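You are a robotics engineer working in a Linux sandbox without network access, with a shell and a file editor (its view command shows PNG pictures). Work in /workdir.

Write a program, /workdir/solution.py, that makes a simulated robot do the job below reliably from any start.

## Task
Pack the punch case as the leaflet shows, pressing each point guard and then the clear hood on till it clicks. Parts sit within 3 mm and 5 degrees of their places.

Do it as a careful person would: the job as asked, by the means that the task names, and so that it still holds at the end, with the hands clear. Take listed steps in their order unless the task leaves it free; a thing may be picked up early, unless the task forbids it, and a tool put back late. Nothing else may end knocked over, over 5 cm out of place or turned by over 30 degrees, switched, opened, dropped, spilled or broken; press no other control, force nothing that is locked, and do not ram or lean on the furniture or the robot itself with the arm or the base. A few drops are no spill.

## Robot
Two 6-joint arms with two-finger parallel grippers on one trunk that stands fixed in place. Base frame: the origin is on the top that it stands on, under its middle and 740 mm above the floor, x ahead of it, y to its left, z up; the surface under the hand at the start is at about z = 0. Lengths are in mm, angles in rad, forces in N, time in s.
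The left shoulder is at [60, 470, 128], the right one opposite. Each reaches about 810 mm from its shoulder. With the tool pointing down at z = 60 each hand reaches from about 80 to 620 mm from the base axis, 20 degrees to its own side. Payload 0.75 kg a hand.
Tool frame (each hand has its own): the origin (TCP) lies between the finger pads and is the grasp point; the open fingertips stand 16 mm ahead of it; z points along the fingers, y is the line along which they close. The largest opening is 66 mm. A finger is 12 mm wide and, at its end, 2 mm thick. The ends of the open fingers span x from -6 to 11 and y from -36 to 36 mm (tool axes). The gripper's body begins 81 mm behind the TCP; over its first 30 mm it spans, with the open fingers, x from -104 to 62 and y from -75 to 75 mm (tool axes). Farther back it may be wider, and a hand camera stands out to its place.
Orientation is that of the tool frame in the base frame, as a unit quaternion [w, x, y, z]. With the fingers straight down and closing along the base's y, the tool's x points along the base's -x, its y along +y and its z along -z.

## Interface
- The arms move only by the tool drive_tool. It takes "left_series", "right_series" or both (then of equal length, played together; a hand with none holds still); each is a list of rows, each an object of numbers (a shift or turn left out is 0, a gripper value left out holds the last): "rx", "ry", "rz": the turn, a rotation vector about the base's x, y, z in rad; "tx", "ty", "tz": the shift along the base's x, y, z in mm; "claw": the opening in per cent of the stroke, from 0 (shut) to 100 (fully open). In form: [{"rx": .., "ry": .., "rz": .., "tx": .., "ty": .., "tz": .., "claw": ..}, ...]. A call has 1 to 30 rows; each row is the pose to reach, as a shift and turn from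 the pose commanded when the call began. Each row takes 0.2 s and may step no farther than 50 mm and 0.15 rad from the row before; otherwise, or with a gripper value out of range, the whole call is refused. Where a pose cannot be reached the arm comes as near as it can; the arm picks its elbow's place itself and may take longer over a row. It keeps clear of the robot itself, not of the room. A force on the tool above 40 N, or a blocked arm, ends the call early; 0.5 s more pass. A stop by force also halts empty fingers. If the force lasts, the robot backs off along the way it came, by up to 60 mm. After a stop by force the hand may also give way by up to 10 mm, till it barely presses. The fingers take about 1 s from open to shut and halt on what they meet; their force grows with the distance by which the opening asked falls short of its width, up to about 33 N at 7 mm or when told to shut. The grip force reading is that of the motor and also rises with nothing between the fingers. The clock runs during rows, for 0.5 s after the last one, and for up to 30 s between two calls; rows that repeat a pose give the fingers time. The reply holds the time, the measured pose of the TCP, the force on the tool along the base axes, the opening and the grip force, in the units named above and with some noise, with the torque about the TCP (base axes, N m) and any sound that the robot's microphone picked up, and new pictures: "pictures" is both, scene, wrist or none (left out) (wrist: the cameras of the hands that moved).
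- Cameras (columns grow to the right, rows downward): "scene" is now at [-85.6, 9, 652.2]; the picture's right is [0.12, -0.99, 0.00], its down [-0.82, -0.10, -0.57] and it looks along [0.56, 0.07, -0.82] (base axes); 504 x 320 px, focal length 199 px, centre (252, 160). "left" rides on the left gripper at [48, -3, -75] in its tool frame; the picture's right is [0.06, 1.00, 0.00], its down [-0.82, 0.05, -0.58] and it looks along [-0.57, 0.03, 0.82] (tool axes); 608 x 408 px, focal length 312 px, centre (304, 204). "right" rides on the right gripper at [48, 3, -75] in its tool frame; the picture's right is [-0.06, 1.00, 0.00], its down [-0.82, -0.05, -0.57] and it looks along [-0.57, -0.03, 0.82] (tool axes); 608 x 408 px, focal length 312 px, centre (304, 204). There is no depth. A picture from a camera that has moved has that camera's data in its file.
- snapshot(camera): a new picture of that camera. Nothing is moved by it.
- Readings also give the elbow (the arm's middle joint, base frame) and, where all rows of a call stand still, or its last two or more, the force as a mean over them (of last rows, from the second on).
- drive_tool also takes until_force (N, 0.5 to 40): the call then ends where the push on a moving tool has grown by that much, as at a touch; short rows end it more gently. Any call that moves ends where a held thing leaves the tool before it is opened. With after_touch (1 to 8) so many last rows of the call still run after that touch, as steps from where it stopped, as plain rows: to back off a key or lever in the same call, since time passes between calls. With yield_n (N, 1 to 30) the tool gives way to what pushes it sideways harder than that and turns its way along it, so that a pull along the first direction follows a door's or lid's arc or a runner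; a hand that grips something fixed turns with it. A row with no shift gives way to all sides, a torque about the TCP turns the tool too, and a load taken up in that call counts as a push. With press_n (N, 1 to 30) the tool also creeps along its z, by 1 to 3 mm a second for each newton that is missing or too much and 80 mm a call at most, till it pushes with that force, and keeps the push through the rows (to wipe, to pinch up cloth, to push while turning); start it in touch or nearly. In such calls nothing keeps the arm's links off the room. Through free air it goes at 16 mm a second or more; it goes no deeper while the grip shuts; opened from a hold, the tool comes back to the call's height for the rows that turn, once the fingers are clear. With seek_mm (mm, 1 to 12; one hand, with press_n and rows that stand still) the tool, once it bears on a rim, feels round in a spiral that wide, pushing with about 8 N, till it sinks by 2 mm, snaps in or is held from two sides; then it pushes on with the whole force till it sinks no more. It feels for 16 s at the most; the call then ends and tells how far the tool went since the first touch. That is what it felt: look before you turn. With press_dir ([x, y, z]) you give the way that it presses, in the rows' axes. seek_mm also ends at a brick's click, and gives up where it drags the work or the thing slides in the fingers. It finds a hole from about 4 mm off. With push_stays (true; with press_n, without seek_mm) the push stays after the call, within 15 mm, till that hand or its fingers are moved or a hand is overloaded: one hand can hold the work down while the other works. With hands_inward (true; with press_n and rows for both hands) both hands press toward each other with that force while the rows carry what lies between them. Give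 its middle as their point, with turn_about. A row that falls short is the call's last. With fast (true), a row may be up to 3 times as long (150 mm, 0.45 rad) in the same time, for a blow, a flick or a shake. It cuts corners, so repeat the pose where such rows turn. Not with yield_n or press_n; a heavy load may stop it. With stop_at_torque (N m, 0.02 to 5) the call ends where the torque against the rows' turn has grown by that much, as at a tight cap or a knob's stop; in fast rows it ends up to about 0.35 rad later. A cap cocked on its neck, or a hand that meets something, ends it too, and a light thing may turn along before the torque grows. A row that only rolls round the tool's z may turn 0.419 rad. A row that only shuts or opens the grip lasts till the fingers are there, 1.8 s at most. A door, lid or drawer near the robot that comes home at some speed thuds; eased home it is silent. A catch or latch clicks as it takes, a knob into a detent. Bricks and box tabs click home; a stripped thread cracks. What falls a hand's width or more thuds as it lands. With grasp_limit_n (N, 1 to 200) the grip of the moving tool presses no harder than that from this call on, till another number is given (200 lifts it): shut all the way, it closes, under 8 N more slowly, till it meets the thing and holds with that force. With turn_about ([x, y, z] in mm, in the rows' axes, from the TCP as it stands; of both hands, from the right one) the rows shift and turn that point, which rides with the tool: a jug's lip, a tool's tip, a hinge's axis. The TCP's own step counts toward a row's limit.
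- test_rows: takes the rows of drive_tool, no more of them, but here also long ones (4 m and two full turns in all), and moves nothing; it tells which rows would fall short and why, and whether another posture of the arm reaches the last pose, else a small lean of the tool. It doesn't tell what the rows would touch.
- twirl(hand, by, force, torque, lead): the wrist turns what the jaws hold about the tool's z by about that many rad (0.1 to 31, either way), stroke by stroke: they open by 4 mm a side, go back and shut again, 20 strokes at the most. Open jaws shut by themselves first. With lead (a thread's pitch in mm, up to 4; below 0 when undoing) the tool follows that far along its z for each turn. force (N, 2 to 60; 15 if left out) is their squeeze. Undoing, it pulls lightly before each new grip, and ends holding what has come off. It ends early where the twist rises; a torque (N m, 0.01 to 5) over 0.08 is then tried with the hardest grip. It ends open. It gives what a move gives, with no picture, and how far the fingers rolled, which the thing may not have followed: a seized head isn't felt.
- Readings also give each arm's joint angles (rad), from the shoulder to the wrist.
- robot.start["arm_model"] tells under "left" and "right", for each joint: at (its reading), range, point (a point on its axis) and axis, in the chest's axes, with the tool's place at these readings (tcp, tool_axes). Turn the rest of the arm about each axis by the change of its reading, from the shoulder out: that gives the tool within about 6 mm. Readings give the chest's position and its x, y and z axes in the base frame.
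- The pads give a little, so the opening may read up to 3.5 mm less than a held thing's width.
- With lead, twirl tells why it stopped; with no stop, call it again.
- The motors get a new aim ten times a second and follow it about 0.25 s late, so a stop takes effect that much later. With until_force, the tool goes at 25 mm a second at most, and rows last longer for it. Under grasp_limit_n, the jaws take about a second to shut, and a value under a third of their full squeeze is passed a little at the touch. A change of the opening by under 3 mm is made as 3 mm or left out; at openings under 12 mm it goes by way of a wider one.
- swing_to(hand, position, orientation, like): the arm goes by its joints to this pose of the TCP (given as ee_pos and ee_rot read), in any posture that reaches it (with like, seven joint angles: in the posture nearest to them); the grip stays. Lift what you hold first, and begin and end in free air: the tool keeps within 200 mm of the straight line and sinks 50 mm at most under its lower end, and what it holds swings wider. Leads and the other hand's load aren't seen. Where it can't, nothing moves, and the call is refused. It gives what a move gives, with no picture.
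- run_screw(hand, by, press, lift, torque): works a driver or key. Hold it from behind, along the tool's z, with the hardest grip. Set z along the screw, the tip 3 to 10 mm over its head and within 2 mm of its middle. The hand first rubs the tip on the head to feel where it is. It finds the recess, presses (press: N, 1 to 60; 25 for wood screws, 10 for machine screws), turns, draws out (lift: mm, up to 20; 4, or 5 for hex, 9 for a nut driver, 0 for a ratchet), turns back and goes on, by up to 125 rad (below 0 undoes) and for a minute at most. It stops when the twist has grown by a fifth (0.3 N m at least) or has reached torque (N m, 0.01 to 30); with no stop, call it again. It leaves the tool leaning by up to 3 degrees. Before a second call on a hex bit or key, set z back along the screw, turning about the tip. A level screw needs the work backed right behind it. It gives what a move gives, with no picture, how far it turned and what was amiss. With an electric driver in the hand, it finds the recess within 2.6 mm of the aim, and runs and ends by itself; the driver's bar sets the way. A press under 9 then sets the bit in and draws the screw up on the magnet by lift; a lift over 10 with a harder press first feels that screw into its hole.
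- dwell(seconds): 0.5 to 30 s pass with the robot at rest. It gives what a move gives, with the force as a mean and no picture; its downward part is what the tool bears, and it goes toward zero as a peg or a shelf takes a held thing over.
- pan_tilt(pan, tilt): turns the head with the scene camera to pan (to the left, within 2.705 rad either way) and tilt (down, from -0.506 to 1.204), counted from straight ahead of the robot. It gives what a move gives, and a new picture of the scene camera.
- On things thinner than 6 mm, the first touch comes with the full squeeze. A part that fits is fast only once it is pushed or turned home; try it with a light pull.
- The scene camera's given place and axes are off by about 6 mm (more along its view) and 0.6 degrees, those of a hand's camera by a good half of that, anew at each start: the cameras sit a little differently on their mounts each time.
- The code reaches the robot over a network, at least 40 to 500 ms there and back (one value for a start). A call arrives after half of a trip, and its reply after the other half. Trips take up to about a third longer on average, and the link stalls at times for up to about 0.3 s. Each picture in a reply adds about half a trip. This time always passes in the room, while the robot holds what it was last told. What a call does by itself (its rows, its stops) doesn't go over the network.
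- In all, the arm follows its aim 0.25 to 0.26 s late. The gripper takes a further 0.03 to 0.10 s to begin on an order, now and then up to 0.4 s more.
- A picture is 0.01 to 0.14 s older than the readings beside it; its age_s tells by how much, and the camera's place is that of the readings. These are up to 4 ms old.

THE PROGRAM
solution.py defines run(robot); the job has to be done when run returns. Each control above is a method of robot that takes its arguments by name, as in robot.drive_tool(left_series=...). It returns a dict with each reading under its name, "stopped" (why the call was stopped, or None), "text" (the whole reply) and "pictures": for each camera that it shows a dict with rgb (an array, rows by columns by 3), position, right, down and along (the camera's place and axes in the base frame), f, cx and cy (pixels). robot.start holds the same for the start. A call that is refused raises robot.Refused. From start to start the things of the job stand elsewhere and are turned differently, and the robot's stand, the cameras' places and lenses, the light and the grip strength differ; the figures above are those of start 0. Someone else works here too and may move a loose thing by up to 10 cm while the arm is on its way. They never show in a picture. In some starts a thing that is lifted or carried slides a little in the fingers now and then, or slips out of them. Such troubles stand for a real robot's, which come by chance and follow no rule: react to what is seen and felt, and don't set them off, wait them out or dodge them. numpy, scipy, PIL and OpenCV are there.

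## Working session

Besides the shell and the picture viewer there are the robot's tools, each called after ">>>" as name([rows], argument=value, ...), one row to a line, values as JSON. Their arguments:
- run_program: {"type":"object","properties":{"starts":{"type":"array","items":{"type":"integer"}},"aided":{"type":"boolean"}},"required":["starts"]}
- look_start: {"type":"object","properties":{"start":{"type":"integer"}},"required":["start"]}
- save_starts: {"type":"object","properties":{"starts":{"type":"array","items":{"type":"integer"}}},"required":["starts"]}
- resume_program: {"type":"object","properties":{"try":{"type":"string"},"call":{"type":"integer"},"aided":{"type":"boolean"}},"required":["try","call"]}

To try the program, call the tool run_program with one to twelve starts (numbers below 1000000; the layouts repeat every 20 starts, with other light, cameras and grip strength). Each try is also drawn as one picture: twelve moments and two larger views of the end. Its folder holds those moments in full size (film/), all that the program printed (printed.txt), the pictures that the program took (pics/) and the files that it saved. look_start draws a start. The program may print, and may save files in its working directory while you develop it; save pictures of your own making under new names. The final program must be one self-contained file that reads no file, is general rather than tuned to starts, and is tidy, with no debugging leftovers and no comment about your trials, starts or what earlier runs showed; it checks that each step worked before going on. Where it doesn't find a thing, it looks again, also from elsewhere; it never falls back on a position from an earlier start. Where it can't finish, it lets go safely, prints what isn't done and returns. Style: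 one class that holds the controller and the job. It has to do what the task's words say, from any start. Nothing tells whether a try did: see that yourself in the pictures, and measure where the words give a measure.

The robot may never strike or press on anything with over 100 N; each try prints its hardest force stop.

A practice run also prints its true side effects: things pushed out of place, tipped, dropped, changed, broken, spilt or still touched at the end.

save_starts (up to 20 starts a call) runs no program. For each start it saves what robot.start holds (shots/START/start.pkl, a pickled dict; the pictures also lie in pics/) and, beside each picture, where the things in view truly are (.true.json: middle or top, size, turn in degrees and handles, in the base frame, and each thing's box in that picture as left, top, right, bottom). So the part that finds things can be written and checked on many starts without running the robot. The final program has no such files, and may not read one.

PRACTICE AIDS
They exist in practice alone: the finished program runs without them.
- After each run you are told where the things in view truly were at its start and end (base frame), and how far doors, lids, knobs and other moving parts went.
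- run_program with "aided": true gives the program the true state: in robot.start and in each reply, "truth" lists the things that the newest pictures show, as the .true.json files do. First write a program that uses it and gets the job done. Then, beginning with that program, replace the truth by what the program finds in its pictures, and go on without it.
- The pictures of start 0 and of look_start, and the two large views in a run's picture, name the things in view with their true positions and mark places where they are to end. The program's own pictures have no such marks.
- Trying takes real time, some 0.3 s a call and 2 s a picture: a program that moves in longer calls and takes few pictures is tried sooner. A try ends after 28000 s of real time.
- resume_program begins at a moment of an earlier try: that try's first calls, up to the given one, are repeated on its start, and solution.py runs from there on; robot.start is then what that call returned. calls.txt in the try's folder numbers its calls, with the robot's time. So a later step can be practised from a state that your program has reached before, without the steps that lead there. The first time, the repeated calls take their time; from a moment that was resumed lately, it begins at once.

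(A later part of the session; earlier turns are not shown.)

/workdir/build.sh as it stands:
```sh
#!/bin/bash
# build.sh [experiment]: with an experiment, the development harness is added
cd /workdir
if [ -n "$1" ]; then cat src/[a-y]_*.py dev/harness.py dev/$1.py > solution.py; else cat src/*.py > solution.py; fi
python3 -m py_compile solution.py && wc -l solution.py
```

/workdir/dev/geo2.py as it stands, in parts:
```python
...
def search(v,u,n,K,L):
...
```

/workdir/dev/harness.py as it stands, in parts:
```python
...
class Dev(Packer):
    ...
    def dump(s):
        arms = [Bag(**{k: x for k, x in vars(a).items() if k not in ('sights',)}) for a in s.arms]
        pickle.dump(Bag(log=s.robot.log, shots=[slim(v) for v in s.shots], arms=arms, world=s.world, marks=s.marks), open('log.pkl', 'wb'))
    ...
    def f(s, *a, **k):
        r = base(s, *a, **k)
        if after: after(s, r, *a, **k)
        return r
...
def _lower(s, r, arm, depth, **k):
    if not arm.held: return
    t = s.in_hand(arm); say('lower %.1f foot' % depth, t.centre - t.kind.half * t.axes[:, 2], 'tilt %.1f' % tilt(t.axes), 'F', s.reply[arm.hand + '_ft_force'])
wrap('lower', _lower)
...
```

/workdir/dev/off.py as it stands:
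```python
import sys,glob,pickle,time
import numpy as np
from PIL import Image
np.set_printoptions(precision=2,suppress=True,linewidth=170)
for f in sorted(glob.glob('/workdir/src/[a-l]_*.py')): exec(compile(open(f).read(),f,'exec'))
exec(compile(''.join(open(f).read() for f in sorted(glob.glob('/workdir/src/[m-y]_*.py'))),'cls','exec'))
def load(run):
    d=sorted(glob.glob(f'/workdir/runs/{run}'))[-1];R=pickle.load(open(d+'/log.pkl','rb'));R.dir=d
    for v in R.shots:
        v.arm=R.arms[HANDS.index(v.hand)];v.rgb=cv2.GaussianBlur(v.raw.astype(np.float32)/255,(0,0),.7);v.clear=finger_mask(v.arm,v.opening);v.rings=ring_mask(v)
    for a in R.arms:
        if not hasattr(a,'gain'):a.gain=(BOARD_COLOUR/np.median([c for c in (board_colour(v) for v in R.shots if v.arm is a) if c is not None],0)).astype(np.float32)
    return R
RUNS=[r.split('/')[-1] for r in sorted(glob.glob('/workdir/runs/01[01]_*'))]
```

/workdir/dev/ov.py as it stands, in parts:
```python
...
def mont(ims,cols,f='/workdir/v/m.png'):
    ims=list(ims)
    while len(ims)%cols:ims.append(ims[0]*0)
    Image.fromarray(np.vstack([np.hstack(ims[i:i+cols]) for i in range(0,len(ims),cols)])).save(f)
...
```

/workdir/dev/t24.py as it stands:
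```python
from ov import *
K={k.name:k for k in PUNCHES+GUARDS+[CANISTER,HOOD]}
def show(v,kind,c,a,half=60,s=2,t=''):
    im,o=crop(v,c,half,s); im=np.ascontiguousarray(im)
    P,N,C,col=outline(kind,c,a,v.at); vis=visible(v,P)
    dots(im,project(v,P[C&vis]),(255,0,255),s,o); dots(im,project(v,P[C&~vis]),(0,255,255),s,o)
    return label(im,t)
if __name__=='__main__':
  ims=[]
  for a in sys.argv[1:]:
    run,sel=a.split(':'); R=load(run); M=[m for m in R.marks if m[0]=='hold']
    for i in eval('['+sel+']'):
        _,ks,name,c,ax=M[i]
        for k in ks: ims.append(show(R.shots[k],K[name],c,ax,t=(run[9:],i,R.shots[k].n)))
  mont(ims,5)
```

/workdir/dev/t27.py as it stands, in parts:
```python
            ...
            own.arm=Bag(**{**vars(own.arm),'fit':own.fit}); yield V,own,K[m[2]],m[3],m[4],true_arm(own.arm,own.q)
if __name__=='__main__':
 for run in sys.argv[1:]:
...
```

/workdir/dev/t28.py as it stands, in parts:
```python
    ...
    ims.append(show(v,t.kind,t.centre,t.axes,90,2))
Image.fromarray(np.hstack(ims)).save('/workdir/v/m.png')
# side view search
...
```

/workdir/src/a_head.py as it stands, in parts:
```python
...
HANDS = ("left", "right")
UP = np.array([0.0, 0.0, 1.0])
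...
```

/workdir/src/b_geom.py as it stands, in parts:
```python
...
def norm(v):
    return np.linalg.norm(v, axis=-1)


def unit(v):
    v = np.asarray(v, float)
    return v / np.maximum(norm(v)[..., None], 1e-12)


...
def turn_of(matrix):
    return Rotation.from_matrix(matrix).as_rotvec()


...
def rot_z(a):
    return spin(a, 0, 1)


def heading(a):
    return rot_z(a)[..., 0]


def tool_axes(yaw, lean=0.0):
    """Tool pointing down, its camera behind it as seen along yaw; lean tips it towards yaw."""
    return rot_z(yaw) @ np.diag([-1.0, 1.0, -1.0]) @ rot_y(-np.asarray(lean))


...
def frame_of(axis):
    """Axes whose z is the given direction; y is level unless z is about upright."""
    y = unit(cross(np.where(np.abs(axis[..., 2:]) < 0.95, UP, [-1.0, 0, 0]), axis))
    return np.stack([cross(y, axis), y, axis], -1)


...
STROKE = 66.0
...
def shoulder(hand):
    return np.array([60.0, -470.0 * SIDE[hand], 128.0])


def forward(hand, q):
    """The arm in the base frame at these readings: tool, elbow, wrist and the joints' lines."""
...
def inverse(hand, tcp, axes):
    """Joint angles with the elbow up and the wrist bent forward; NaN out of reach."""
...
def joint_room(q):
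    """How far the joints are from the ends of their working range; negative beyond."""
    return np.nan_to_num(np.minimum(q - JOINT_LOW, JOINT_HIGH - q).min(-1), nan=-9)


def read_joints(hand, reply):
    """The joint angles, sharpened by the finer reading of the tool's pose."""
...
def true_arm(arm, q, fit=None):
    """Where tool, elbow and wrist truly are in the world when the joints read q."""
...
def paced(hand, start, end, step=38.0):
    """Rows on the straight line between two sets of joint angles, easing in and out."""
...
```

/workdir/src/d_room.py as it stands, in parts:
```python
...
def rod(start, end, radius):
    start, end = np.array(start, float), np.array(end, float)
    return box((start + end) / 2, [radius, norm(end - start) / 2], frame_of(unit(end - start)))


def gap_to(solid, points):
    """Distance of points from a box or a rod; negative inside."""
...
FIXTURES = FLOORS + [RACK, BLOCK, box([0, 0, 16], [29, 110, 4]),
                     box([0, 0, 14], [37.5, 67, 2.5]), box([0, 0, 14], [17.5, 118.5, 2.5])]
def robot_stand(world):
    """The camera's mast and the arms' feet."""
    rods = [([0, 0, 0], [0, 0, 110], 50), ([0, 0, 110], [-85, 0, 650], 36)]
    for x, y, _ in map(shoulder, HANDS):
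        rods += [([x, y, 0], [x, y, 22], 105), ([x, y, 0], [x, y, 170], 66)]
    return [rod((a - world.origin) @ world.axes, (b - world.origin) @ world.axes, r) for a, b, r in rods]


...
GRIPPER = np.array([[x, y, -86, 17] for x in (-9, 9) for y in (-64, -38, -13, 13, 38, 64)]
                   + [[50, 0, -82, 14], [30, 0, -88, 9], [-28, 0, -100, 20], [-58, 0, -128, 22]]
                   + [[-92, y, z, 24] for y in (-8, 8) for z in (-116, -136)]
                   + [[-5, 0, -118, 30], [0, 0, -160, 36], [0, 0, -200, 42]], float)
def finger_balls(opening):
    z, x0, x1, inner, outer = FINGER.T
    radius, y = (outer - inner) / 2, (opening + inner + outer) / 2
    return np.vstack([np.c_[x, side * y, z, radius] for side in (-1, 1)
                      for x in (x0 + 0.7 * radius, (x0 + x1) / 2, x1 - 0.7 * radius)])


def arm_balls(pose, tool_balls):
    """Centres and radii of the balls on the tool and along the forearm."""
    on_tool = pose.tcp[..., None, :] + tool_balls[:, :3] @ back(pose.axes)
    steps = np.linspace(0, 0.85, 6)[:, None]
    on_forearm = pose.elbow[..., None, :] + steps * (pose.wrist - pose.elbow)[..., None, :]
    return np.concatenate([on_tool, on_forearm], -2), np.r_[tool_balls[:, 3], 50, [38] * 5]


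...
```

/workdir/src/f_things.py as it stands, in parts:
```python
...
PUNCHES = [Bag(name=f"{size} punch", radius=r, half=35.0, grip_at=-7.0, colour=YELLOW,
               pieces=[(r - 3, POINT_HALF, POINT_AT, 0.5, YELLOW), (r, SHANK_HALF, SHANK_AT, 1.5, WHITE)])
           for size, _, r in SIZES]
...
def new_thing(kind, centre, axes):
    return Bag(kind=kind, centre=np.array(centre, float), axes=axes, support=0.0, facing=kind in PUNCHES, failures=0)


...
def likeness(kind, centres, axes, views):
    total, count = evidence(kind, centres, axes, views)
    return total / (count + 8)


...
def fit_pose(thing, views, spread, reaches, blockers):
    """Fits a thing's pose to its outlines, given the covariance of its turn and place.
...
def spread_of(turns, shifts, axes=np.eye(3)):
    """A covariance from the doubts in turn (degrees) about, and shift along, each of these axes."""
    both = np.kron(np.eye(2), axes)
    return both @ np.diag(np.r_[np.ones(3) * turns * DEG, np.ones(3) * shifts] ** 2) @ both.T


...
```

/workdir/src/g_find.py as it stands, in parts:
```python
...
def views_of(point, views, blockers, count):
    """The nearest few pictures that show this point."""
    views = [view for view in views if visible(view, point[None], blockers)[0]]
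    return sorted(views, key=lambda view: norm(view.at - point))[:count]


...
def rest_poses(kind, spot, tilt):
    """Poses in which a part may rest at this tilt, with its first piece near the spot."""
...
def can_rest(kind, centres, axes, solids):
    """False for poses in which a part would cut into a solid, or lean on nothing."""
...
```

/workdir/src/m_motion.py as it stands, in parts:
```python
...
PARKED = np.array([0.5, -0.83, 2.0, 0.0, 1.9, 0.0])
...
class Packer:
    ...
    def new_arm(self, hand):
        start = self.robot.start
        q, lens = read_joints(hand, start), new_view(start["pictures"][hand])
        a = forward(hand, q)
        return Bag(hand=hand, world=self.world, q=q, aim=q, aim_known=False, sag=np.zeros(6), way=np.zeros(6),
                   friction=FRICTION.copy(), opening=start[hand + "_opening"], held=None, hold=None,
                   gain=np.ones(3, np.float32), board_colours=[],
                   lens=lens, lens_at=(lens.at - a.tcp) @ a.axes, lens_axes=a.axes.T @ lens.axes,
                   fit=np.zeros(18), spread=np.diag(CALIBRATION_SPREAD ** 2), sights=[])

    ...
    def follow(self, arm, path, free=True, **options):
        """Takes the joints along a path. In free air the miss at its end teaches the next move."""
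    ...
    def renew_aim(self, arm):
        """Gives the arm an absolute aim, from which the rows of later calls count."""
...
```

```bash
cd /workdir/dev && cat > lg.py <<'EOF'
from off import *
# lg.py RUN HAND FROM TO
R=pickle.load(open(f'/workdir/runs/{sys.argv[1]}/log.pkl','rb')); h=sys.argv[2]; i=HANDS.index(h); arm=R.arms[i]
for n in range(int(sys.argv[3]),min(int(sys.argv[4])+1,len(R.log))):
    e=R.log[n][2]
    if h+'_ee_pos' not in e: continue
    q=read_joints(h,e); a=e.get('_aims')
    print(n,R.log[n][0][:5],'q',q,'aim-q',(1000*(a[i]-q)).round().astype(int) if a else '','tcp',true_arm(arm,q).tcp.round(1),'F',e[h+'_ft_force'],e[h+'_opening'])
    for l in e['text'].split('\n'):
        if l and not l.startswith(('left','right','clock','chest','head','picture','truth')): print('    ',l[:150])
EOF
python3 lg.py 016_start0 left 39 52; python3 lg.py 016_start1 right 248 252;  python3 lg.py 016_start12 right 259 263; python3 lg.py 016_start11 left 94 96; grep 'hold n1' ../runs/016_start1/trace.txt | cut -c1-120 | awk '{if ($0 !~ /d \[ ?-?0/ ) print}'
```

```text
39 drive q [ 1.    0.14  1.87 -0.06  1.13  0.48] aim-q [  1 -25  -2  -4  -4   6] tcp [-23.2 154.7  89.1] F [-0.5, 0.6, -3.6] 12.6
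40 drive q [ 1.05  0.33  1.5  -0.06  1.3  -0.07] aim-q [ -3 -21  -1   0  -5   1] tcp [  1.   82.3 116.6] F [2.0, -5.1, 0.9] 12.6
41 drive q [ 1.05  0.36  1.56 -0.06  1.22 -0.07] aim-q [ -1 -17  -6  -1  -1   3] tcp [ 2.3 83.8 89.4] F [-5.0, 10.4, -4.6] 12.6
42 drive q [ 0.5  -0.83  2.    0.    1.9   0.01] aim-q [-1  4 -3  0  1 -4] tcp [-137.8  404.2  294.3] F [-0.3, 2.2, -0.6] 12.6
43 drive q [ 0.5  -0.83  2.   -0.    1.9   0.01] aim-q [-3  4 -3  0  1 -4] tcp [-137.8  404.   294.2] F [-1.0, 1.5, -1.2] 12.6
44 drive q [ 0.5  -0.83  2.   -0.    1.9   0.01] aim-q [-3  4 -3  0  1 -4] tcp [-137.8  404.   294.2] F [-0.3, 2.4, -2.8] 12.6
45 drive q [ 1.08 -0.63  2.16 -0.    1.54  0.37] aim-q  tcp [-148.4  298.4  219.4] F [1.7, 1.0, 6.7] 12.6
46 drive q [ 1.68 -0.43  2.33 -0.    1.17  0.75] aim-q  tcp [-258.4  239.7  131.6] F [1.6, -1.3, 7.4] 12.6
47 drive q [ 2.28 -0.24  2.5  -0.    0.8   1.12] aim-q  tcp [-382.   289.1   44.5] F [-0.1, -2.1, 7.3] 12.6
48 drive q [ 2.42 -0.22  2.54 -0.01  0.71  1.22] aim-q [ 4  5  2  6 -8 -6] tcp [-402.8  311.4   30.7] F [5.9, -0.1, 16.1] 12.5
49 drive q [ 1.84 -0.38  2.64 -0.    0.83  0.67] aim-q  tcp [-282.5  287.7   39.6] F [-5.4, -12.9, -5.4] 12.5
50 drive q [ 1.25 -0.57  2.73 -0.    0.98  0.12] aim-q  tcp [-191.8  331.7   47.1] F [2.1, -16.0, -3.6] 12.6
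51 drive q [ 1.21 -0.58  2.74  0.    0.98  0.08] aim-q  tcp [-187.7  334.9   47.4] F [2.3, -15.2, -3.2] 12.7
52 drive q [ 1.21 -0.58  2.74  0.    0.98  0.08] aim-q [-692 -206  114   -5  169 -657] tcp [-187.8  335.3   47.2] F [2.8, -15.4, -5.0] 12.7
248 drive q [ 0.55 -0.38  2.41  0.33  1.41 -2.78] aim-q  tcp [ -27.3 -338.9  114.8] F [-0.4, 2.1, 4.5] 66.0
249 drive q [ 0.54 -0.    2.41  0.33  1.42 -2.78] aim-q [  1 -13  -3   5  -1   1] tcp [ -41.7 -348.8   55.4] F [-2.6, -0.9, -3.6] 66.0
250 drive q [ 0.83 -0.38  2.47  0.18  1.37 -2.36] aim-q  tcp [ -59.4 -346.1   92.7] F [2.5, -0.6, 7.2] 38.0
251 drive q [ 0.85 -0.38  2.47  0.19  1.36 -2.36] aim-q [1215   81  230 -670 -171 1765] tcp [ -62.9 -343.1   91.7] F [3.7, 4.9, -0.5] 38.0
259 drive q [ 2.22 -0.65  2.71 -0.38  0.91  1.78] aim-q [  0 195  -8  -2  -2   6] tcp [-194.4 -257.4   74.1] F [-1.9, -1.2, 5.8] 66.0
260 drive q [ 2.21 -0.64  2.71 -0.38  0.91  1.78] aim-q [  6 192 -10  -4  -2  11] tcp [-193.  -257.9   72.9] F [0.7, -3.0, 4.4] 66.0
261 drive q [ 2.21 -0.64  2.71 -0.38  0.91  1.78] aim-q  tcp [-192.5 -258.6   72.1] F [0.5, -1.7, 1.3] 66.0
262 drive q [ 2.21 -0.64  2.71 -0.38  0.91  1.78] aim-q [  6 191 -13  -3  -2  11] tcp [-192.4 -258.6   72. ] F [-0.3, -3.4, 1.5] 66.0
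94 drive q [ 0.82  0.26  1.83  0.09  1.09 -2.33] aim-q [ -3 -18  -4   4  -4  -4] tcp [ 21.6 156.5  51.9] F [1.0, -0.6, 0.1] 15.9
95 drive q [ 0.82  0.26  1.83  0.09  1.09 -2.33] aim-q [ -3 -18  -4   4  -4  -4] tcp [ 21.6 156.4  51.9] F [1.3, 0.2, 0.4] 15.9
96 drive q [ 0.82  0.21  1.77  0.09  1.21 -2.33] aim-q [ -1 -22  -6   3  -1  -6] tcp [ 21.7 156.8  89.7] F [8.7, -8.6, 0.2] 9.9
```

```bash
cd /workdir/dev && python3 - <<'EOF'
from off import *
for run,ns in (('016_start1',(249,250,251)),('016_start12',(258,259,260,261,262))):
    R=pickle.load(open(f'/workdir/runs/{run}/log.pkl','rb')); arm=R.arms[1]
    for n in ns:
        e=R.log[n][2]; q=read_joints('right',e); p=true_arm(arm,q[None])
        print(n,e['stopped'],[l for l in e['text'].split('\n') if not l.startswith(('left_','right_','clock','chest','head'))])
        B=np.vstack([finger_balls(e['right_opening']),GRIPPER]); c,r=arm_balls(p,B)
        a=true_arm(arm,q)
        for s in robot_stand(R.world)+[rod(a.shoulder,a.elbow,30)]:
            g=gap_to(s,c[0])-r; g[-6:-2]=99
            if g.min()<60: print('    ',s.half,g.min().round(1),B[g.argmin()] if g.argmin()<len(B) else 'fore')
EOF
```

```text
249 None ["right joints allow a turn about the tool's z of: [5.76, -0.175]"]
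     [105.  11.] 35.1 [ 4. 34. 15.  1.]
250 None ["right hand out of reach, approached as far as the arm can: row 15 (row 15: the arm would meet the robot's body; short by 7.0 mm and 0.07 rad)", "right joints allow a turn about the tool's z of: [5.411, -0.698]"]
     [66. 85.] 43.9 [ -9.  64. -86.  17.]
251 None ["right joints allow a turn about the tool's z of: [5.411, -0.698]"]
     [66. 85.] 43.3 [ -9.  64. -86.  17.]
258 None ["right joints allow a turn about the tool's z of: [1.222, -4.712]"]
     [66. 85.] 29.9 [ -9. -64. -86.  17.]
     [ 30.   152.93] 56.4 fore
259 None ["right hand out of reach, approached as far as the arm can: row 9 (row 9: the arm would meet the robot's body; short by 11.0 mm and 0.07 rad)", "right joints allow a turn about the tool's z of: [0.524, -2.269]"]
     [66. 85.] 25.9 [  9. -64. -86.  17.]
     [ 30.   152.93] 51.7 fore
260 None ["left joints allow a turn about the tool's z of: [2.269, -3.84]"]
     [66. 85.] 25.3 [  9. -64. -86.  17.]
     [ 30.   152.93] 51.4 fore
261 None ["left joints allow a turn about the tool's z of: [2.967, -2.967]"]
     [66. 85.] 24.6 [  9. -64. -86.  17.]
     [ 30.   152.93] 50.9 fore
262 None ["left joints allow a turn about the tool's z of: [2.967, -2.967]"]
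     [66. 85.] 24.6 [  9. -64. -86.  17.]
     [ 30.   152.93] 50.9 fore
```

```bash
cd /workdir && cat > dev/x_probe.py <<'EOF'
def experiment(p):
    for arm in p.arms:
        p.follow(arm, paced(arm.hand, arm.q, PARKED), opening=STROKE); p.renew_aim(arm)
    rng = np.random.default_rng(int(p.robot.start['left_ee_pos'][0] * 10)); arm = p.arms[1]; out = []; h = arm.hand
    now = forward(h, arm.aim); t0 = time.time()
    while len(out) < 330 and time.time() - t0 < 420:
        mast = len(out) % 3 == 2
        c = np.array([-10., 0, 0]) if mast else shoulder(h) * [1, 1, 0]
        a = rng.uniform(-1.9, .6) if mast else rng.uniform(.1, 2.0)
        z = rng.uniform(10, 250 if mast else 120); ax = tool_axes(rng.uniform(-np.pi, np.pi), rng.uniform(-.9, .9)) @ rot_z(rng.normal(0, .25))
        rs = np.arange(250, 39, -30.) if mast else np.arange(300, 59, -30.)
        P = c + rs[:, None] * heading(a) + z * UP
        Q = inverse(h, P, ax); ok = joint_room(Q) > -.12
        k = np.r_[~ok, True].argmax()
        if k < 6: continue
        Q = Q[:k]; hi = Q[0] - [0, .35, 0, 0, 0, 0]
        path = np.vstack([np.linspace(arm.aim, hi, 7)[1:], Q]); f = forward(h, path)
        if norm(turn_of(f.axes @ now.axes.T)).max() > 3: continue
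        rows = np.c_[f.tcp - now.tcp, turn_of(f.axes @ now.axes.T)]
        try: r = p.robot._r.test_rows(right_series=[dict(zip(("tx", "ty", "tz", "rx", "ry", "rz"), row)) for row in rows.tolist()])
        except p.robot.Refused as e: r = {'text': 'REF ' + str(e)}
        out.append((path, r['text'], list(r)))
    pickle.dump(out, open('probe.pkl', 'wb'))
EOF
./build.sh x_probe
```

```text
1967 solution.py
```

>>> run_program(starts=[0,3])

```text
start 0: the program ran to its end; ended at 147 s after 334 calls; force stops 0; side effects: none; picture: runs/017_start0/film.png
truly, at the start (base frame, mm): small order punch middle [264.0, 167.0, 48.0], turned -90.0 degrees; small order punch middle [316.0, 215.0, 48.0], turned -90.0 degrees; medium order punch middle [264.0, 263.0, 48.0], turned -90.0 degrees; medium order punch middle [316.0, 167.0, 48.0], turned -90.0 degrees; large order punch middle [407.0, 166.0, 47.0], turned 115.0 degrees; large order punch middle [393.0, 242.0, 47.0], turned -75.0 degrees; silica gel canister middle [463.0, -103.0, 20.0], turned -157.0 degrees; red point guard middle [154.0, -38.0, 7.0], turned 150.0 degrees; yellow point guard middle [162.0, -142.0, 8.0], turned -9.0 degrees; yellow point guard middle [398.0, -166.0, 20.0], turned -96.0 degrees; green point guard middle [324.0, -263.0, 24.0], turned -16.0 degrees; green point guard middle [328.0, -179.0, 24.0], turned 23.0 degrees; clear case hood middle [395.0, 10.0, 53.0], turned -90.0 degrees; case foot middle [290.0, 10.0, 27.0], turned -90.0 degrees; punch case board middle [310.0, 10.0, 11.0], turned -90.0 degrees; punch case leaflet middle [575.0, 10.0, 133.0], turned -90.0 degrees
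truly, at the end (base frame, mm): small order punch middle [264.0, 167.0, 48.0], turned -90.0 degrees; small order punch middle [316.0, 215.0, 48.0], turned -90.0 degrees; medium order punch middle [264.0, 263.0, 48.0], turned -90.0 degrees; medium order punch middle [316.0, 167.0, 48.0], turned -90.0 degrees; large order punch middle [407.0, 166.0, 47.0], turned 115.0 degrees; large order punch middle [393.0, 242.0, 47.0], turned -75.0 degrees; silica gel canister middle [463.0, -103.0, 20.0], turned -157.0 degrees; red point guard middle [154.0, -38.0, 7.0], turned 150.0 degrees; yellow point guard middle [162.0, -142.0, 8.0], turned -9.0 degrees; yellow point guard middle [398.0, -166.0, 20.0], turned -96.0 degrees; green point guard middle [324.0, -263.0, 24.0], turned -16.0 degrees; green point guard middle [328.0, -179.0, 24.0], turned 23.0 degrees; clear case hood middle [395.0, 10.0, 53.0], turned -90.0 degrees; cloth middle [226.0, -670.0, 21.0], its own corners [[136.0, -755.0, 10.0], [136.0, -649.0, 7.0], [304.0, -665.0, 1.0], [238.0, -773.0, 6.0]], 23% lying open

start 3: the program ran to its end; ended at 132 s after 334 calls; force stops 0; side effects: none; picture: runs/017_start3/film.png
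truly, at the start (base frame, mm): small order punch middle [264.0, 217.0, 48.0], turned -90.0 degrees; small order punch middle [316.0, 265.0, 48.0], turned -90.0 degrees; medium order punch middle [264.0, 313.0, 48.0], turned -90.0 degrees; medium order punch middle [316.0, 217.0, 48.0], turned -90.0 degrees; large order punch middle [375.0, 214.0, 47.0], turned -51.0 degrees; large order punch middle [358.0, 331.0, 47.0], turned 100.0 degrees; silica gel canister middle [463.0, -76.0, 20.0], turned 108.0 degrees; red point guard middle [235.0, -29.0, 19.0], turned -124.0 degrees; red point guard middle [212.0, 12.0, 19.0], turned -177.0 degrees; yellow point guard middle [208.0, -239.0, 8.0], turned 0.0 degrees; yellow point guard middle [458.0, 84.0, 8.0], turned -67.0 degrees; green point guard middle [412.0, -247.0, 10.0], turned 1.0 degrees; green point guard middle [431.0, -132.0, 24.0], turned 48.0 degrees; clear case hood middle [395.0, 60.0, 53.0], turned -90.0 degrees; case foot middle [290.0, 60.0, 27.0], turned -90.0 degrees; punch case board middle [310.0, 60.0, 11.0], turned -90.0 degrees
truly, at the end (base frame, mm): small order punch middle [264.0, 217.0, 48.0], turned -90.0 degrees; small order punch middle [316.0, 265.0, 48.0], turned -90.0 degrees; medium order punch middle [264.0, 313.0, 48.0], turned -90.0 degrees; medium order punch middle [316.0, 217.0, 48.0], turned -90.0 degrees; large order punch middle [375.0, 214.0, 47.0], turned -51.0 degrees; large order punch middle [358.0, 331.0, 47.0], turned 100.0 degrees; silica gel canister middle [463.0, -76.0, 20.0], turned 108.0 degrees; red point guard middle [235.0, -29.0, 19.0], turned -124.0 degrees; red point guard middle [212.0, 12.0, 19.0], turned -177.0 degrees; yellow point guard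 middle [208.0, -239.0, 8.0], turned 0.0 degrees; yellow point guard middle [458.0, 84.0, 8.0], turned -67.0 degrees; green point guard middle [412.0, -247.0, 10.0], turned 1.0 degrees; green point guard middle [431.0, -132.0, 24.0], turned 48.0 degrees; clear case hood middle [395.0, 60.0, 53.0], turned -90.0 degrees; cloth middle [226.0, -620.0, 21.0], its own corners [[136.0, -705.0, 10.0], [136.0, -599.0, 7.0], [304.0, -615.0, 1.0], [238.0, -723.0, 6.0]], 23% lying open
```

```bash
cd /workdir/dev && python3 - <<'EOF'
from off import *
import re,collections
D=[x for s in (0,3) for x in pickle.load(open(f'/workdir/runs/017_start{s}/probe.pkl','rb'))]
print(len(D),D[0][2]); C=collections.Counter(re.sub(r'[-\d.]+','#',re.sub(r'(\d+, )+','',t))[:200] for _,t,_ in D)
for k,v in C.most_common(6): print(v,k)
for _,t,_ in D[:4]: print(t[:400])
EOF
```

```text
660 ['stopped', 'text', 'right hand would fall short', 'pictures']
526 right hand would fall short: row # (row #: the arm would meet the robot's body; short by # mm and # rad; no clear posture reaches the last pose from here)
47 right hand would fall short: row # (row #: the arm would meet the robot's body; short by # mm and # rad; no clear posture reaches the last pose from here; it does with the tool turned by [#] rad about
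47 every row is in reach
27 right hand would fall short: row # (row #: joint # at its end (# is at the shoulder); short by # mm and # rad; no clear posture reaches the last pose from here)
8 right hand would fall short: row # (row #: joint # at its end (# is at the shoulder); short by # mm and # rad; no clear posture reaches the last pose from here; it does with the tool turned by [#] rad
5 right hand would fall short: row # (row #: joint # at its end (# is at the shoulder); short by # mm and # rad; another posture of the arm reaches the last pose)
right hand would fall short: row 15 (row 15: the arm would meet the robot's body; short by 5.0 mm and 0.0 rad; no clear posture reaches the last pose from here)
right hand would fall short: row 12, 13, 14, 15 (row 12: the arm would meet the robot's body; short by 4.0 mm and 0.0 rad; no clear posture reaches the last pose from here)
right hand would fall short: row 14 (row 14: the arm would meet the robot's body; short by 5.0 mm and 0.0 rad; no clear posture reaches the last pose from here; it does with the tool turned by [-0.175, 0.192, 0.0] rad about the base axes)
right hand would fall short: row 12, 13, 14, 15 (row 12: the arm would meet the robot's body; short by 24.0 mm and 0.0 rad; no clear posture reaches the last pose from here)
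```

```bash
cd /workdir/dev && cat > t40.py <<'EOF'
from off import *
import re
D=[x for s in (0,3) for x in pickle.load(open(f'/workdir/runs/017_start{s}/probe.pkl','rb'))]
hit=[];free=[]
for path,t,_ in D:
    m=re.search(r"row (\d+): the arm would meet the robot's body; short by ([\d.]+) mm and ([\d.]+)",t)
    f=forward('right',path); mast=norm(f.tcp[-1,:2]-shoulder('right')[:2])>norm(f.tcp[-1,:2]) or norm(f.tcp[6,:2]-[-10,0])<251 and abs(norm(f.tcp[6,:2]-[-10,0])-250)<.5
    if m:
        k=int(m[1])-1
        if k<7: continue
        p=f.tcp[k]+unit(f.tcp[k-1]-f.tcp[k])*float(m[2]); hit.append((mast,inverse('right',p,f.axes[k])))
        free+= [(mast,q) for q in path[6:k]]
    elif 'every' in t: free+=[(mast,q) for q in path[6:]]
B=np.vstack([finger_balls(66),GRIPPER])
def balls(Q):
    return arm_balls(forward('right',np.array(Q)),B)
if __name__=='__main__':
  import matplotlib; matplotlib.use('Agg'); import matplotlib.pyplot as plt
  fig,ax=plt.subplots(2,3,figsize=(16,9))
  for j,(mast,c) in enumerate(((False,shoulder('right')*[1,1,0]),(True,np.zeros(3)))):
    Q=np.array([q for m,q in hit if m==mast]); C,r=balls(Q); C=C[:,:-4]; r=r[:-4]
    S=[rod(c,c+[0,0,170],66)] if not mast else [rod([0,0,0],[0,0,110],50),rod([0,0,110],[-85,0,650],36)]
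    g=np.min([gap_to(s,C) for s in S],0)-r; k=g.argmin(1); P=C[np.arange(len(k)),k]; print(len(Q),np.percentile(g.min(1),[0,5,25,50,75,95,100]))
    ax[j,0].scatter(norm((P-c)[:,:2])-r[k],P[:,2],c=k,s=12,cmap='jet'); ax[j,1].scatter(k,g.min(1),s=8); ax[j,2].scatter(np.degrees(np.arctan2((P-c)[:,1],(P-c)[:,0])),g.min(1),c=P[:,2],s=10)
  plt.tight_layout(); plt.savefig('/workdir/v/m.png',dpi=80); print(np.c_[np.arange(len(B)),B][54:].astype(int).tolist())
EOF
python3 t40.py
```

```text
Traceback (most recent call last):
  File "/workdir/dev/t40.py", line 18, in <module>
    import matplotlib; matplotlib.use('Agg'); import matplotlib.pyplot as plt
    ^^^^^^^^^^^^^^^^^
ModuleNotFoundError: No module named 'matplotlib'
```

```bash
cd /workdir/dev && cat > t41.py <<'EOF'
from t40 import *
from scipy.optimize import least_squares
sh=shoulder('right')*[1,1,0]
for mast in (False,True):
    Q=np.array([q for m,q in hit if m==mast]); Q=Q[np.isfinite(Q).all(1)]; C,r=balls(Q); C=C[:,:-4]; r=r[:-4]
    S=[rod(sh,sh+[0,0,170],66),rod(sh,sh+[0,0,22],105)] if not mast else [rod([0,0,0],[0,0,110],50),rod([0,0,110],[-85,0,650],36)]
    g=np.min([gap_to(s,C) for s in S],0)-r; k=g.argmin(1); P=C[np.arange(len(k)),k]; G=g.min(1); print(len(Q),np.percentile(G,[0,5,25,50,75,95,100]))
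    for name,lo,hi in (('finger',0,54),('rail',54,66),('cam',66,68),('brk',68,74),('wrist',74,99)):
        for z0,z1 in ((0,40),(40,80),(80,120),(120,160),(160,200),(200,400)):
            s=(k>=lo)&(k<hi)&(P[:,2]>=z0)&(P[:,2]<z1)
            if s.sum()>1: print('  ',name,z0,s.sum(),np.percentile(G[s],[0,25,50,75,100]).round())
    az=np.degrees(np.arctan2(*(P-(0 if mast else sh))[:,1::-1].T))-(0 if mast else np.degrees(Q[:,0]))
    for a in np.arange(-120,60,15):
        s=(az>=a)&(az<a+15)
        if s.sum()>1: print('   az',a,s.sum(),np.percentile(G[s],[0,25,50,75,100]).round())
EOF
python3 t41.py
```

```text
417 [-43.19 -18.31   3.17  20.35  29.98  41.21  53.03]
   finger 0 72 [-7. 13. 22. 26. 37.]
   finger 40 56 [19. 28. 32. 37. 53.]
   finger 80 20 [-2.  1. 12. 42. 51.]
   finger 120 43 [-26. -19.  17.  35.  46.]
   finger 160 16 [-17. -13. -11.  -8.  12.]
   rail 40 2 [25. 27. 28. 30. 32.]
   rail 80 17 [19. 28. 31. 32. 43.]
   rail 120 66 [-13.  15.  22.  28.  40.]
   rail 160 54 [-20.  -1.   7.  17.  34.]
   cam 80 5 [ 0.  8. 14. 16. 37.]
   cam 120 9 [-30.  -4.   4.  17.  21.]
   cam 160 10 [-1. 18. 27. 35. 36.]
   brk 80 7 [ 4. 25. 29. 39. 43.]
   brk 120 18 [-43. -19. -15.  20.  32.]
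   brk 160 9 [-28. -15.  -3.   1.   5.]
   brk 200 3 [18. 19. 19. 22. 26.]
   wrist 160 4 [-6. 11. 19. 22. 25.]
   wrist 200 5 [-1.  5.  8. 36. 41.]
   az -75 2 [-13. -12. -11. -10.  -9.]
   az -60 3 [-20. -19. -17.   1.  19.]
   az -45 25 [-24.  -1.  23.  29.  34.]
   az -30 76 [-32.   0.  23.  29.  49.]
   az -15 120 [-23.   6.  19.  28.  51.]
   az 0 116 [-43.  10.  21.  31.  53.]
   az 15 44 [-17.   2.  25.  33.  43.]
   az 30 21 [-16.   3.  23.  31.  40.]
   az 45 7 [-30. -23. -13. -11. -10.]
154 [-63.97 -46.86 -30.55 -22.   -15.     3.03   6.3 ]
   finger 0 7 [-3.  2.  5.  6.  6.]
   finger 40 7 [-17. -15.   3.   4.   5.]
   finger 80 20 [-22. -17. -15.  -8.   2.]
   finger 120 9 [-25. -22. -21. -17. -14.]
   finger 160 4 [-33. -30. -26. -22. -21.]
   finger 200 6 [-41. -34. -32.  -9.   1.]
   rail 40 4 [-17. -15. -11.  -7.  -5.]
   rail 80 6 [-20. -17. -15. -12.  -8.]
   rail 120 7 [-23. -22. -20. -19. -14.]
   rail 160 11 [-39. -28. -25. -19.  -8.]
   rail 200 15 [-46. -45. -39. -30.   2.]
   cam 160 2 [-31. -28. -25. -21. -18.]
   cam 200 2 [-24. -22. -20. -18. -16.]
   brk 80 3 [-31. -26. -22. -21. -20.]
   brk 120 3 [-26. -26. -26. -21. -17.]
   brk 160 7 [-35. -30. -24. -21. -16.]
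   brk 200 15 [-56. -48. -26. -23. -10.]
   wrist 120 2 [-15. -15. -15. -15. -15.]
   wrist 160 2 [-47. -39. -31. -23. -15.]
   wrist 200 21 [-64. -41. -29. -27. -10.]
   az -120 14 [-47. -30. -24. -18.  -7.]
   az -105 10 [-41. -27. -20.  -9.   5.]
   az -90 9 [-35. -28. -27. -15.   4.]
   az -75 17 [-33. -22. -18. -10.   6.]
   az -60 9 [-26. -20. -15. -14.   6.]
   az -45 7 [-23. -18.  -8.   1.   5.]
   az -30 6 [-31. -22. -19. -15.   3.]
   az -15 8 [-25. -20. -18. -15.  -5.]
   az 0 12 [-42. -25. -19. -15.   0.]
   az 15 2 [-16. -13. -10.  -7.  -4.]
   az 30 3 [-47. -39. -32. -28. -24.]
   az 45 4 [-39. -26. -21. -19. -15.]
```

```bash
cd /workdir/dev && cat > t42.py <<'EOF'
from t40 import *
sh=shoulder('right')*[1,1,0]
Q=np.array([q for m,q in hit if not m]); Q=Q[np.isfinite(Q).all(1)]; C,r=balls(Q); C=C[:,:-4]; r=r[:-4]
F=np.array([q for m,q in free if not m]); CF,_=balls(F); CF=CF[:,:-4]
def gaps(S,C): return (np.min([gap_to(s,C) for s in S],0)-r).min(1)
res=[]
for r0 in (105,115,125,135):
 for r1 in (85,92,100,108):
  for h1 in (60,90,120,150):
   for r2 in (50,66,80,95):
    for h2 in (150,180):
        S=[rod(sh,sh+[0,0,22],r0),rod(sh,sh+[0,0,h1],r1),rod(sh,sh+[0,0,h2],r2)]
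        g=gaps(S,C); res.append((np.mean(np.where(g>0,12*g,-g).clip(0,150)),r0,r1,h1,r2,h2,np.percentile(g,[5,25,50,75,90,97,100]).round()))
for x in sorted(res,key=lambda x:x[0])[:5]: print(x)
_,r0,r1,h1,r2,h2,_=min(res,key=lambda x:x[0]); S=[rod(sh,sh+[0,0,22],r0),rod(sh,sh+[0,0,h1],r1),rod(sh,sh+[0,0,h2],r2)]
G=np.min([gap_to(s,C) for s in S],0)-r; g=G.min(1)
for i in np.argsort(-g)[:12]:
    k=G[i].argmin(); print(g[i].round(),k,(C[i,k]-sh).round(),Q[i])
EOF
python3 t42.py
```

```text
(np.float64(21.6809496202148), 135, 108, 120, 50, 150, array([-26., -14.,  -8.,  -1.,   4.,  10.,  13.]))
(np.float64(21.804777131777712), 135, 108, 120, 66, 150, array([-26., -14.,  -8.,  -1.,   4.,  10.,  13.]))
(np.float64(21.825451578874457), 135, 108, 120, 50, 180, array([-26., -14.,  -8.,  -1.,   4.,  10.,  13.]))
(np.float64(22.12903758614333), 135, 108, 120, 66, 180, array([-27., -16.,  -8.,  -2.,   4.,  10.,  12.]))
(np.float64(22.188966096483885), 135, 108, 120, 80, 150, array([-27., -16.,  -8.,  -1.,   4.,  10.,  13.]))
13.0 6 [ 94.  91. 105.] [ 0.5  -0.26  2.52 -0.07  1.28  2.97]
12.0 0 [101.  67.  64.] [ 0.65 -0.03  2.36 -0.19  1.53  2.96]
12.0 0 [99. 70. 59.] [ 0.96  0.07  2.36 -0.33  1.52  2.69]
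12.0 0 [104.  63.  46.] [ 0.56  0.15  2.32 -0.17  1.54  2.93]
11.0 0 [112.  44.  79.] [ 0.36 -0.1   2.35 -0.14  1.64 -2.88]
11.0 45 [107.  54.  49.] [ 0.94  0.05  2.42 -0.41  1.45 -0.1 ]
10.0 18 [111.  45.  46.] [0.24 0.18 2.31 0.2  1.48 0.51]
10.0 45 [108.  50.  59.] [ 0.54 -0.22  2.46 -0.21  1.35 -0.21]
10.0 18 [87. 81. 45.] [0.54 0.2  2.31 0.22 1.48 0.57]
10.0 18 [108.  50.  67.] [ 0.63 -0.07  2.38  0.05  1.51  0.03]
10.0 45 [84. 84. 73.] [ 0.66  0.01  2.33 -0.09  1.59 -0.06]
10.0 45 [-37. 113.  45.] [ 2.12  0.12  2.35 -0.25  1.44 -0.47]
```

```bash
cd /workdir/dev && cat > t43.py <<'EOF'
from t40 import *
from scipy.optimize import minimize
sh=shoulder('right')*[1,1,0]
Q=np.array([q for m,q in hit if not m]); Q=Q[np.isfinite(Q).all(1)]; C,r=balls(Q); C=C[:,:-4]-sh; r=r[:-4]
def capsule(P,a,b):
    t=np.clip(((P-a)*(b-a)).sum(-1)/((b-a)**2).sum(-1),0,1); return norm(P-a-t[...,None]*(b-a))
best=[]
rng=np.random.default_rng(0)
def model(p):
    g=np.minimum(capsule(C,p[0:3],p[3:6])-p[6],capsule(C,p[7:10],p[10:13])-p[13])-r
    return g.min(1)
def loss(p): return np.sqrt(model(p)**2+4).mean()
for k in range(4):
    p0=np.r_[0,0,0,0,0,60,100,-60,0,0,0,0,10,110]+rng.normal(0,15,14)
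    s=minimize(loss,p0,method='Powell',options=dict(maxfev=2500)); print(s.fun.round(1),s.x.round(),np.percentile(model(s.x),[5,25,50,75,95,100]).round())
EOF
python3 t43.py; awk '/^---/{n=$2} /point guard|canister|punch +\[/{gsub(/[\[\],]/," "); for(i=1;i<=NF;i++) if($i ~ /^-?[0-9]/){x=$i;y=$(i+1);break}; d=sqrt((x-60)^2+((y<0?-y:y)-470)^2); if(d<240) print n,$1,$2,x,y,d}' ../truth.txt
```

```text
7.4 [   2.    1.   17.  -29. -109.   -8.  123.  -46.  -11.  -19.   -9.    1.  -25.  107.] [-19.  -6.   0.   5.  10.  12.]
5.9 [-6347.  1120.   119.    64.    57.    62.    39.    -8.     5.     6.    32.    -1.    20.    94.] [-13.  -3.  -0.   4.   9.  24.]
6.3 [ -99.  270. -547. -912.   -2.   68.  250. -252.   90.   37.   52.   38.   50.   62.] [-16.  -4.   0.   3.  11.  26.]
7.4 [   5.    4.   20. -225. -257.  119.  120.  -37.    6.  -21.  -17.    5.  -11.  111.] [-18.  -6.   0.   5.  10.  13.]
1 medium order 164.0 263.0 231.657
1 red point 93.0 -342.0 132.185
4 medium order 164.0 263.0 231.657
6 green point 234.0 -321.0 229.079
9 medium order 164.0 263.0 231.657
11 large order 267.0 351.0 238.768
11 red point 157.0 -267.0 224.984
12 red point 39.0 -274.0 197.122
13 medium order 164.0 263.0 231.657
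14 red point 153.0 -253.0 236.089
19 yellow point 197.0 -309.0 211.4
```

```bash
cd /workdir/dev && grep 'stock large' ../runs/016_start7/trace.txt; cat > t44.py <<'EOF'
from t24 import *
R=load('016_start7'); v=[s for s in R.shots if s.n==176][0]; S=R.shots[:16]
c=np.array([26.38,382.56,9.68]); ax=frame_of(np.array([.03,-1,0])); spot=np.array([27.,356,10])
V=[v]+views_of(spot,S,FIXTURES,3)
mont([show(w,PUNCHES[2],c,ax,half=110,s=2) for w in V]+[show(s,PUNCHES[2],c,ax,half=110,s=2) for s in R.shots if s.n==177],5)
for kind in PUNCHES:
    C,A=rest_poses(kind,spot,90); ok=can_rest(kind,C,A,FIXTURES); sc=likeness(kind,C,A,V)
    for sgn in (1,-1):
        m=ok&(A[:,1,2]*sgn>0); k=np.flatnonzero(m)[sc[m].argmax()]; t=fit_pose(new_thing(kind,C[k],A[k]),V,spread_of([0.4, 0.4, 10], [4, 4, 0.7]),(4,2.5,1.5,1),FIXTURES)
        print(kind.name,sgn,C[k],A[k,:,2],sc[k].round(2),t.centre,t.support,t.sought, can_rest(kind,t.centre[None],t.axes[None],FIXTURES))
EOF
python3 t44.py
```

```text
30 stock large punch [ 62. 203.  46.] [ 0. -0.  1.] 0.82
30 stock large punch [ 28. 336.  10.] [-0.  1. -0.] 0.69
small punch 1 [ 24.5 335.5   7. ] [0. 1. 0.] 0.3 [ 24.79 336.17   8.03] 0.4955530944834802 139 [ True]
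small punch -1 [ 21.69 380.8    7.  ] [ 0.26 -0.97  0.  ] 0.22 [ 20.85 380.93   7.34] 0.19032880062688612 111 [ True]
medium punch 1 [ 27.  335.5   8.5] [0. 1. 0.] 0.39 [ 26.78 336.42   8.57] 0.5135734920721177 138 [ True]
medium punch -1 [ 27.  376.5   8.5] [-0. -1.  0.] 0.28 [ 25.92 378.03   9.24] 0.307496211992027 122 [ True]
large punch 1 [ 27.  335.5  10. ] [0. 1. 0.] 0.48 [ 27.68 335.73   9.64] 0.722530840049866 138 [ True]
large punch -1 [ 27. 379.  10.] [-0. -1.  0.] 0.43 [ 26.46 378.35   9.88] 0.48371197512430697 121 [ True]
```

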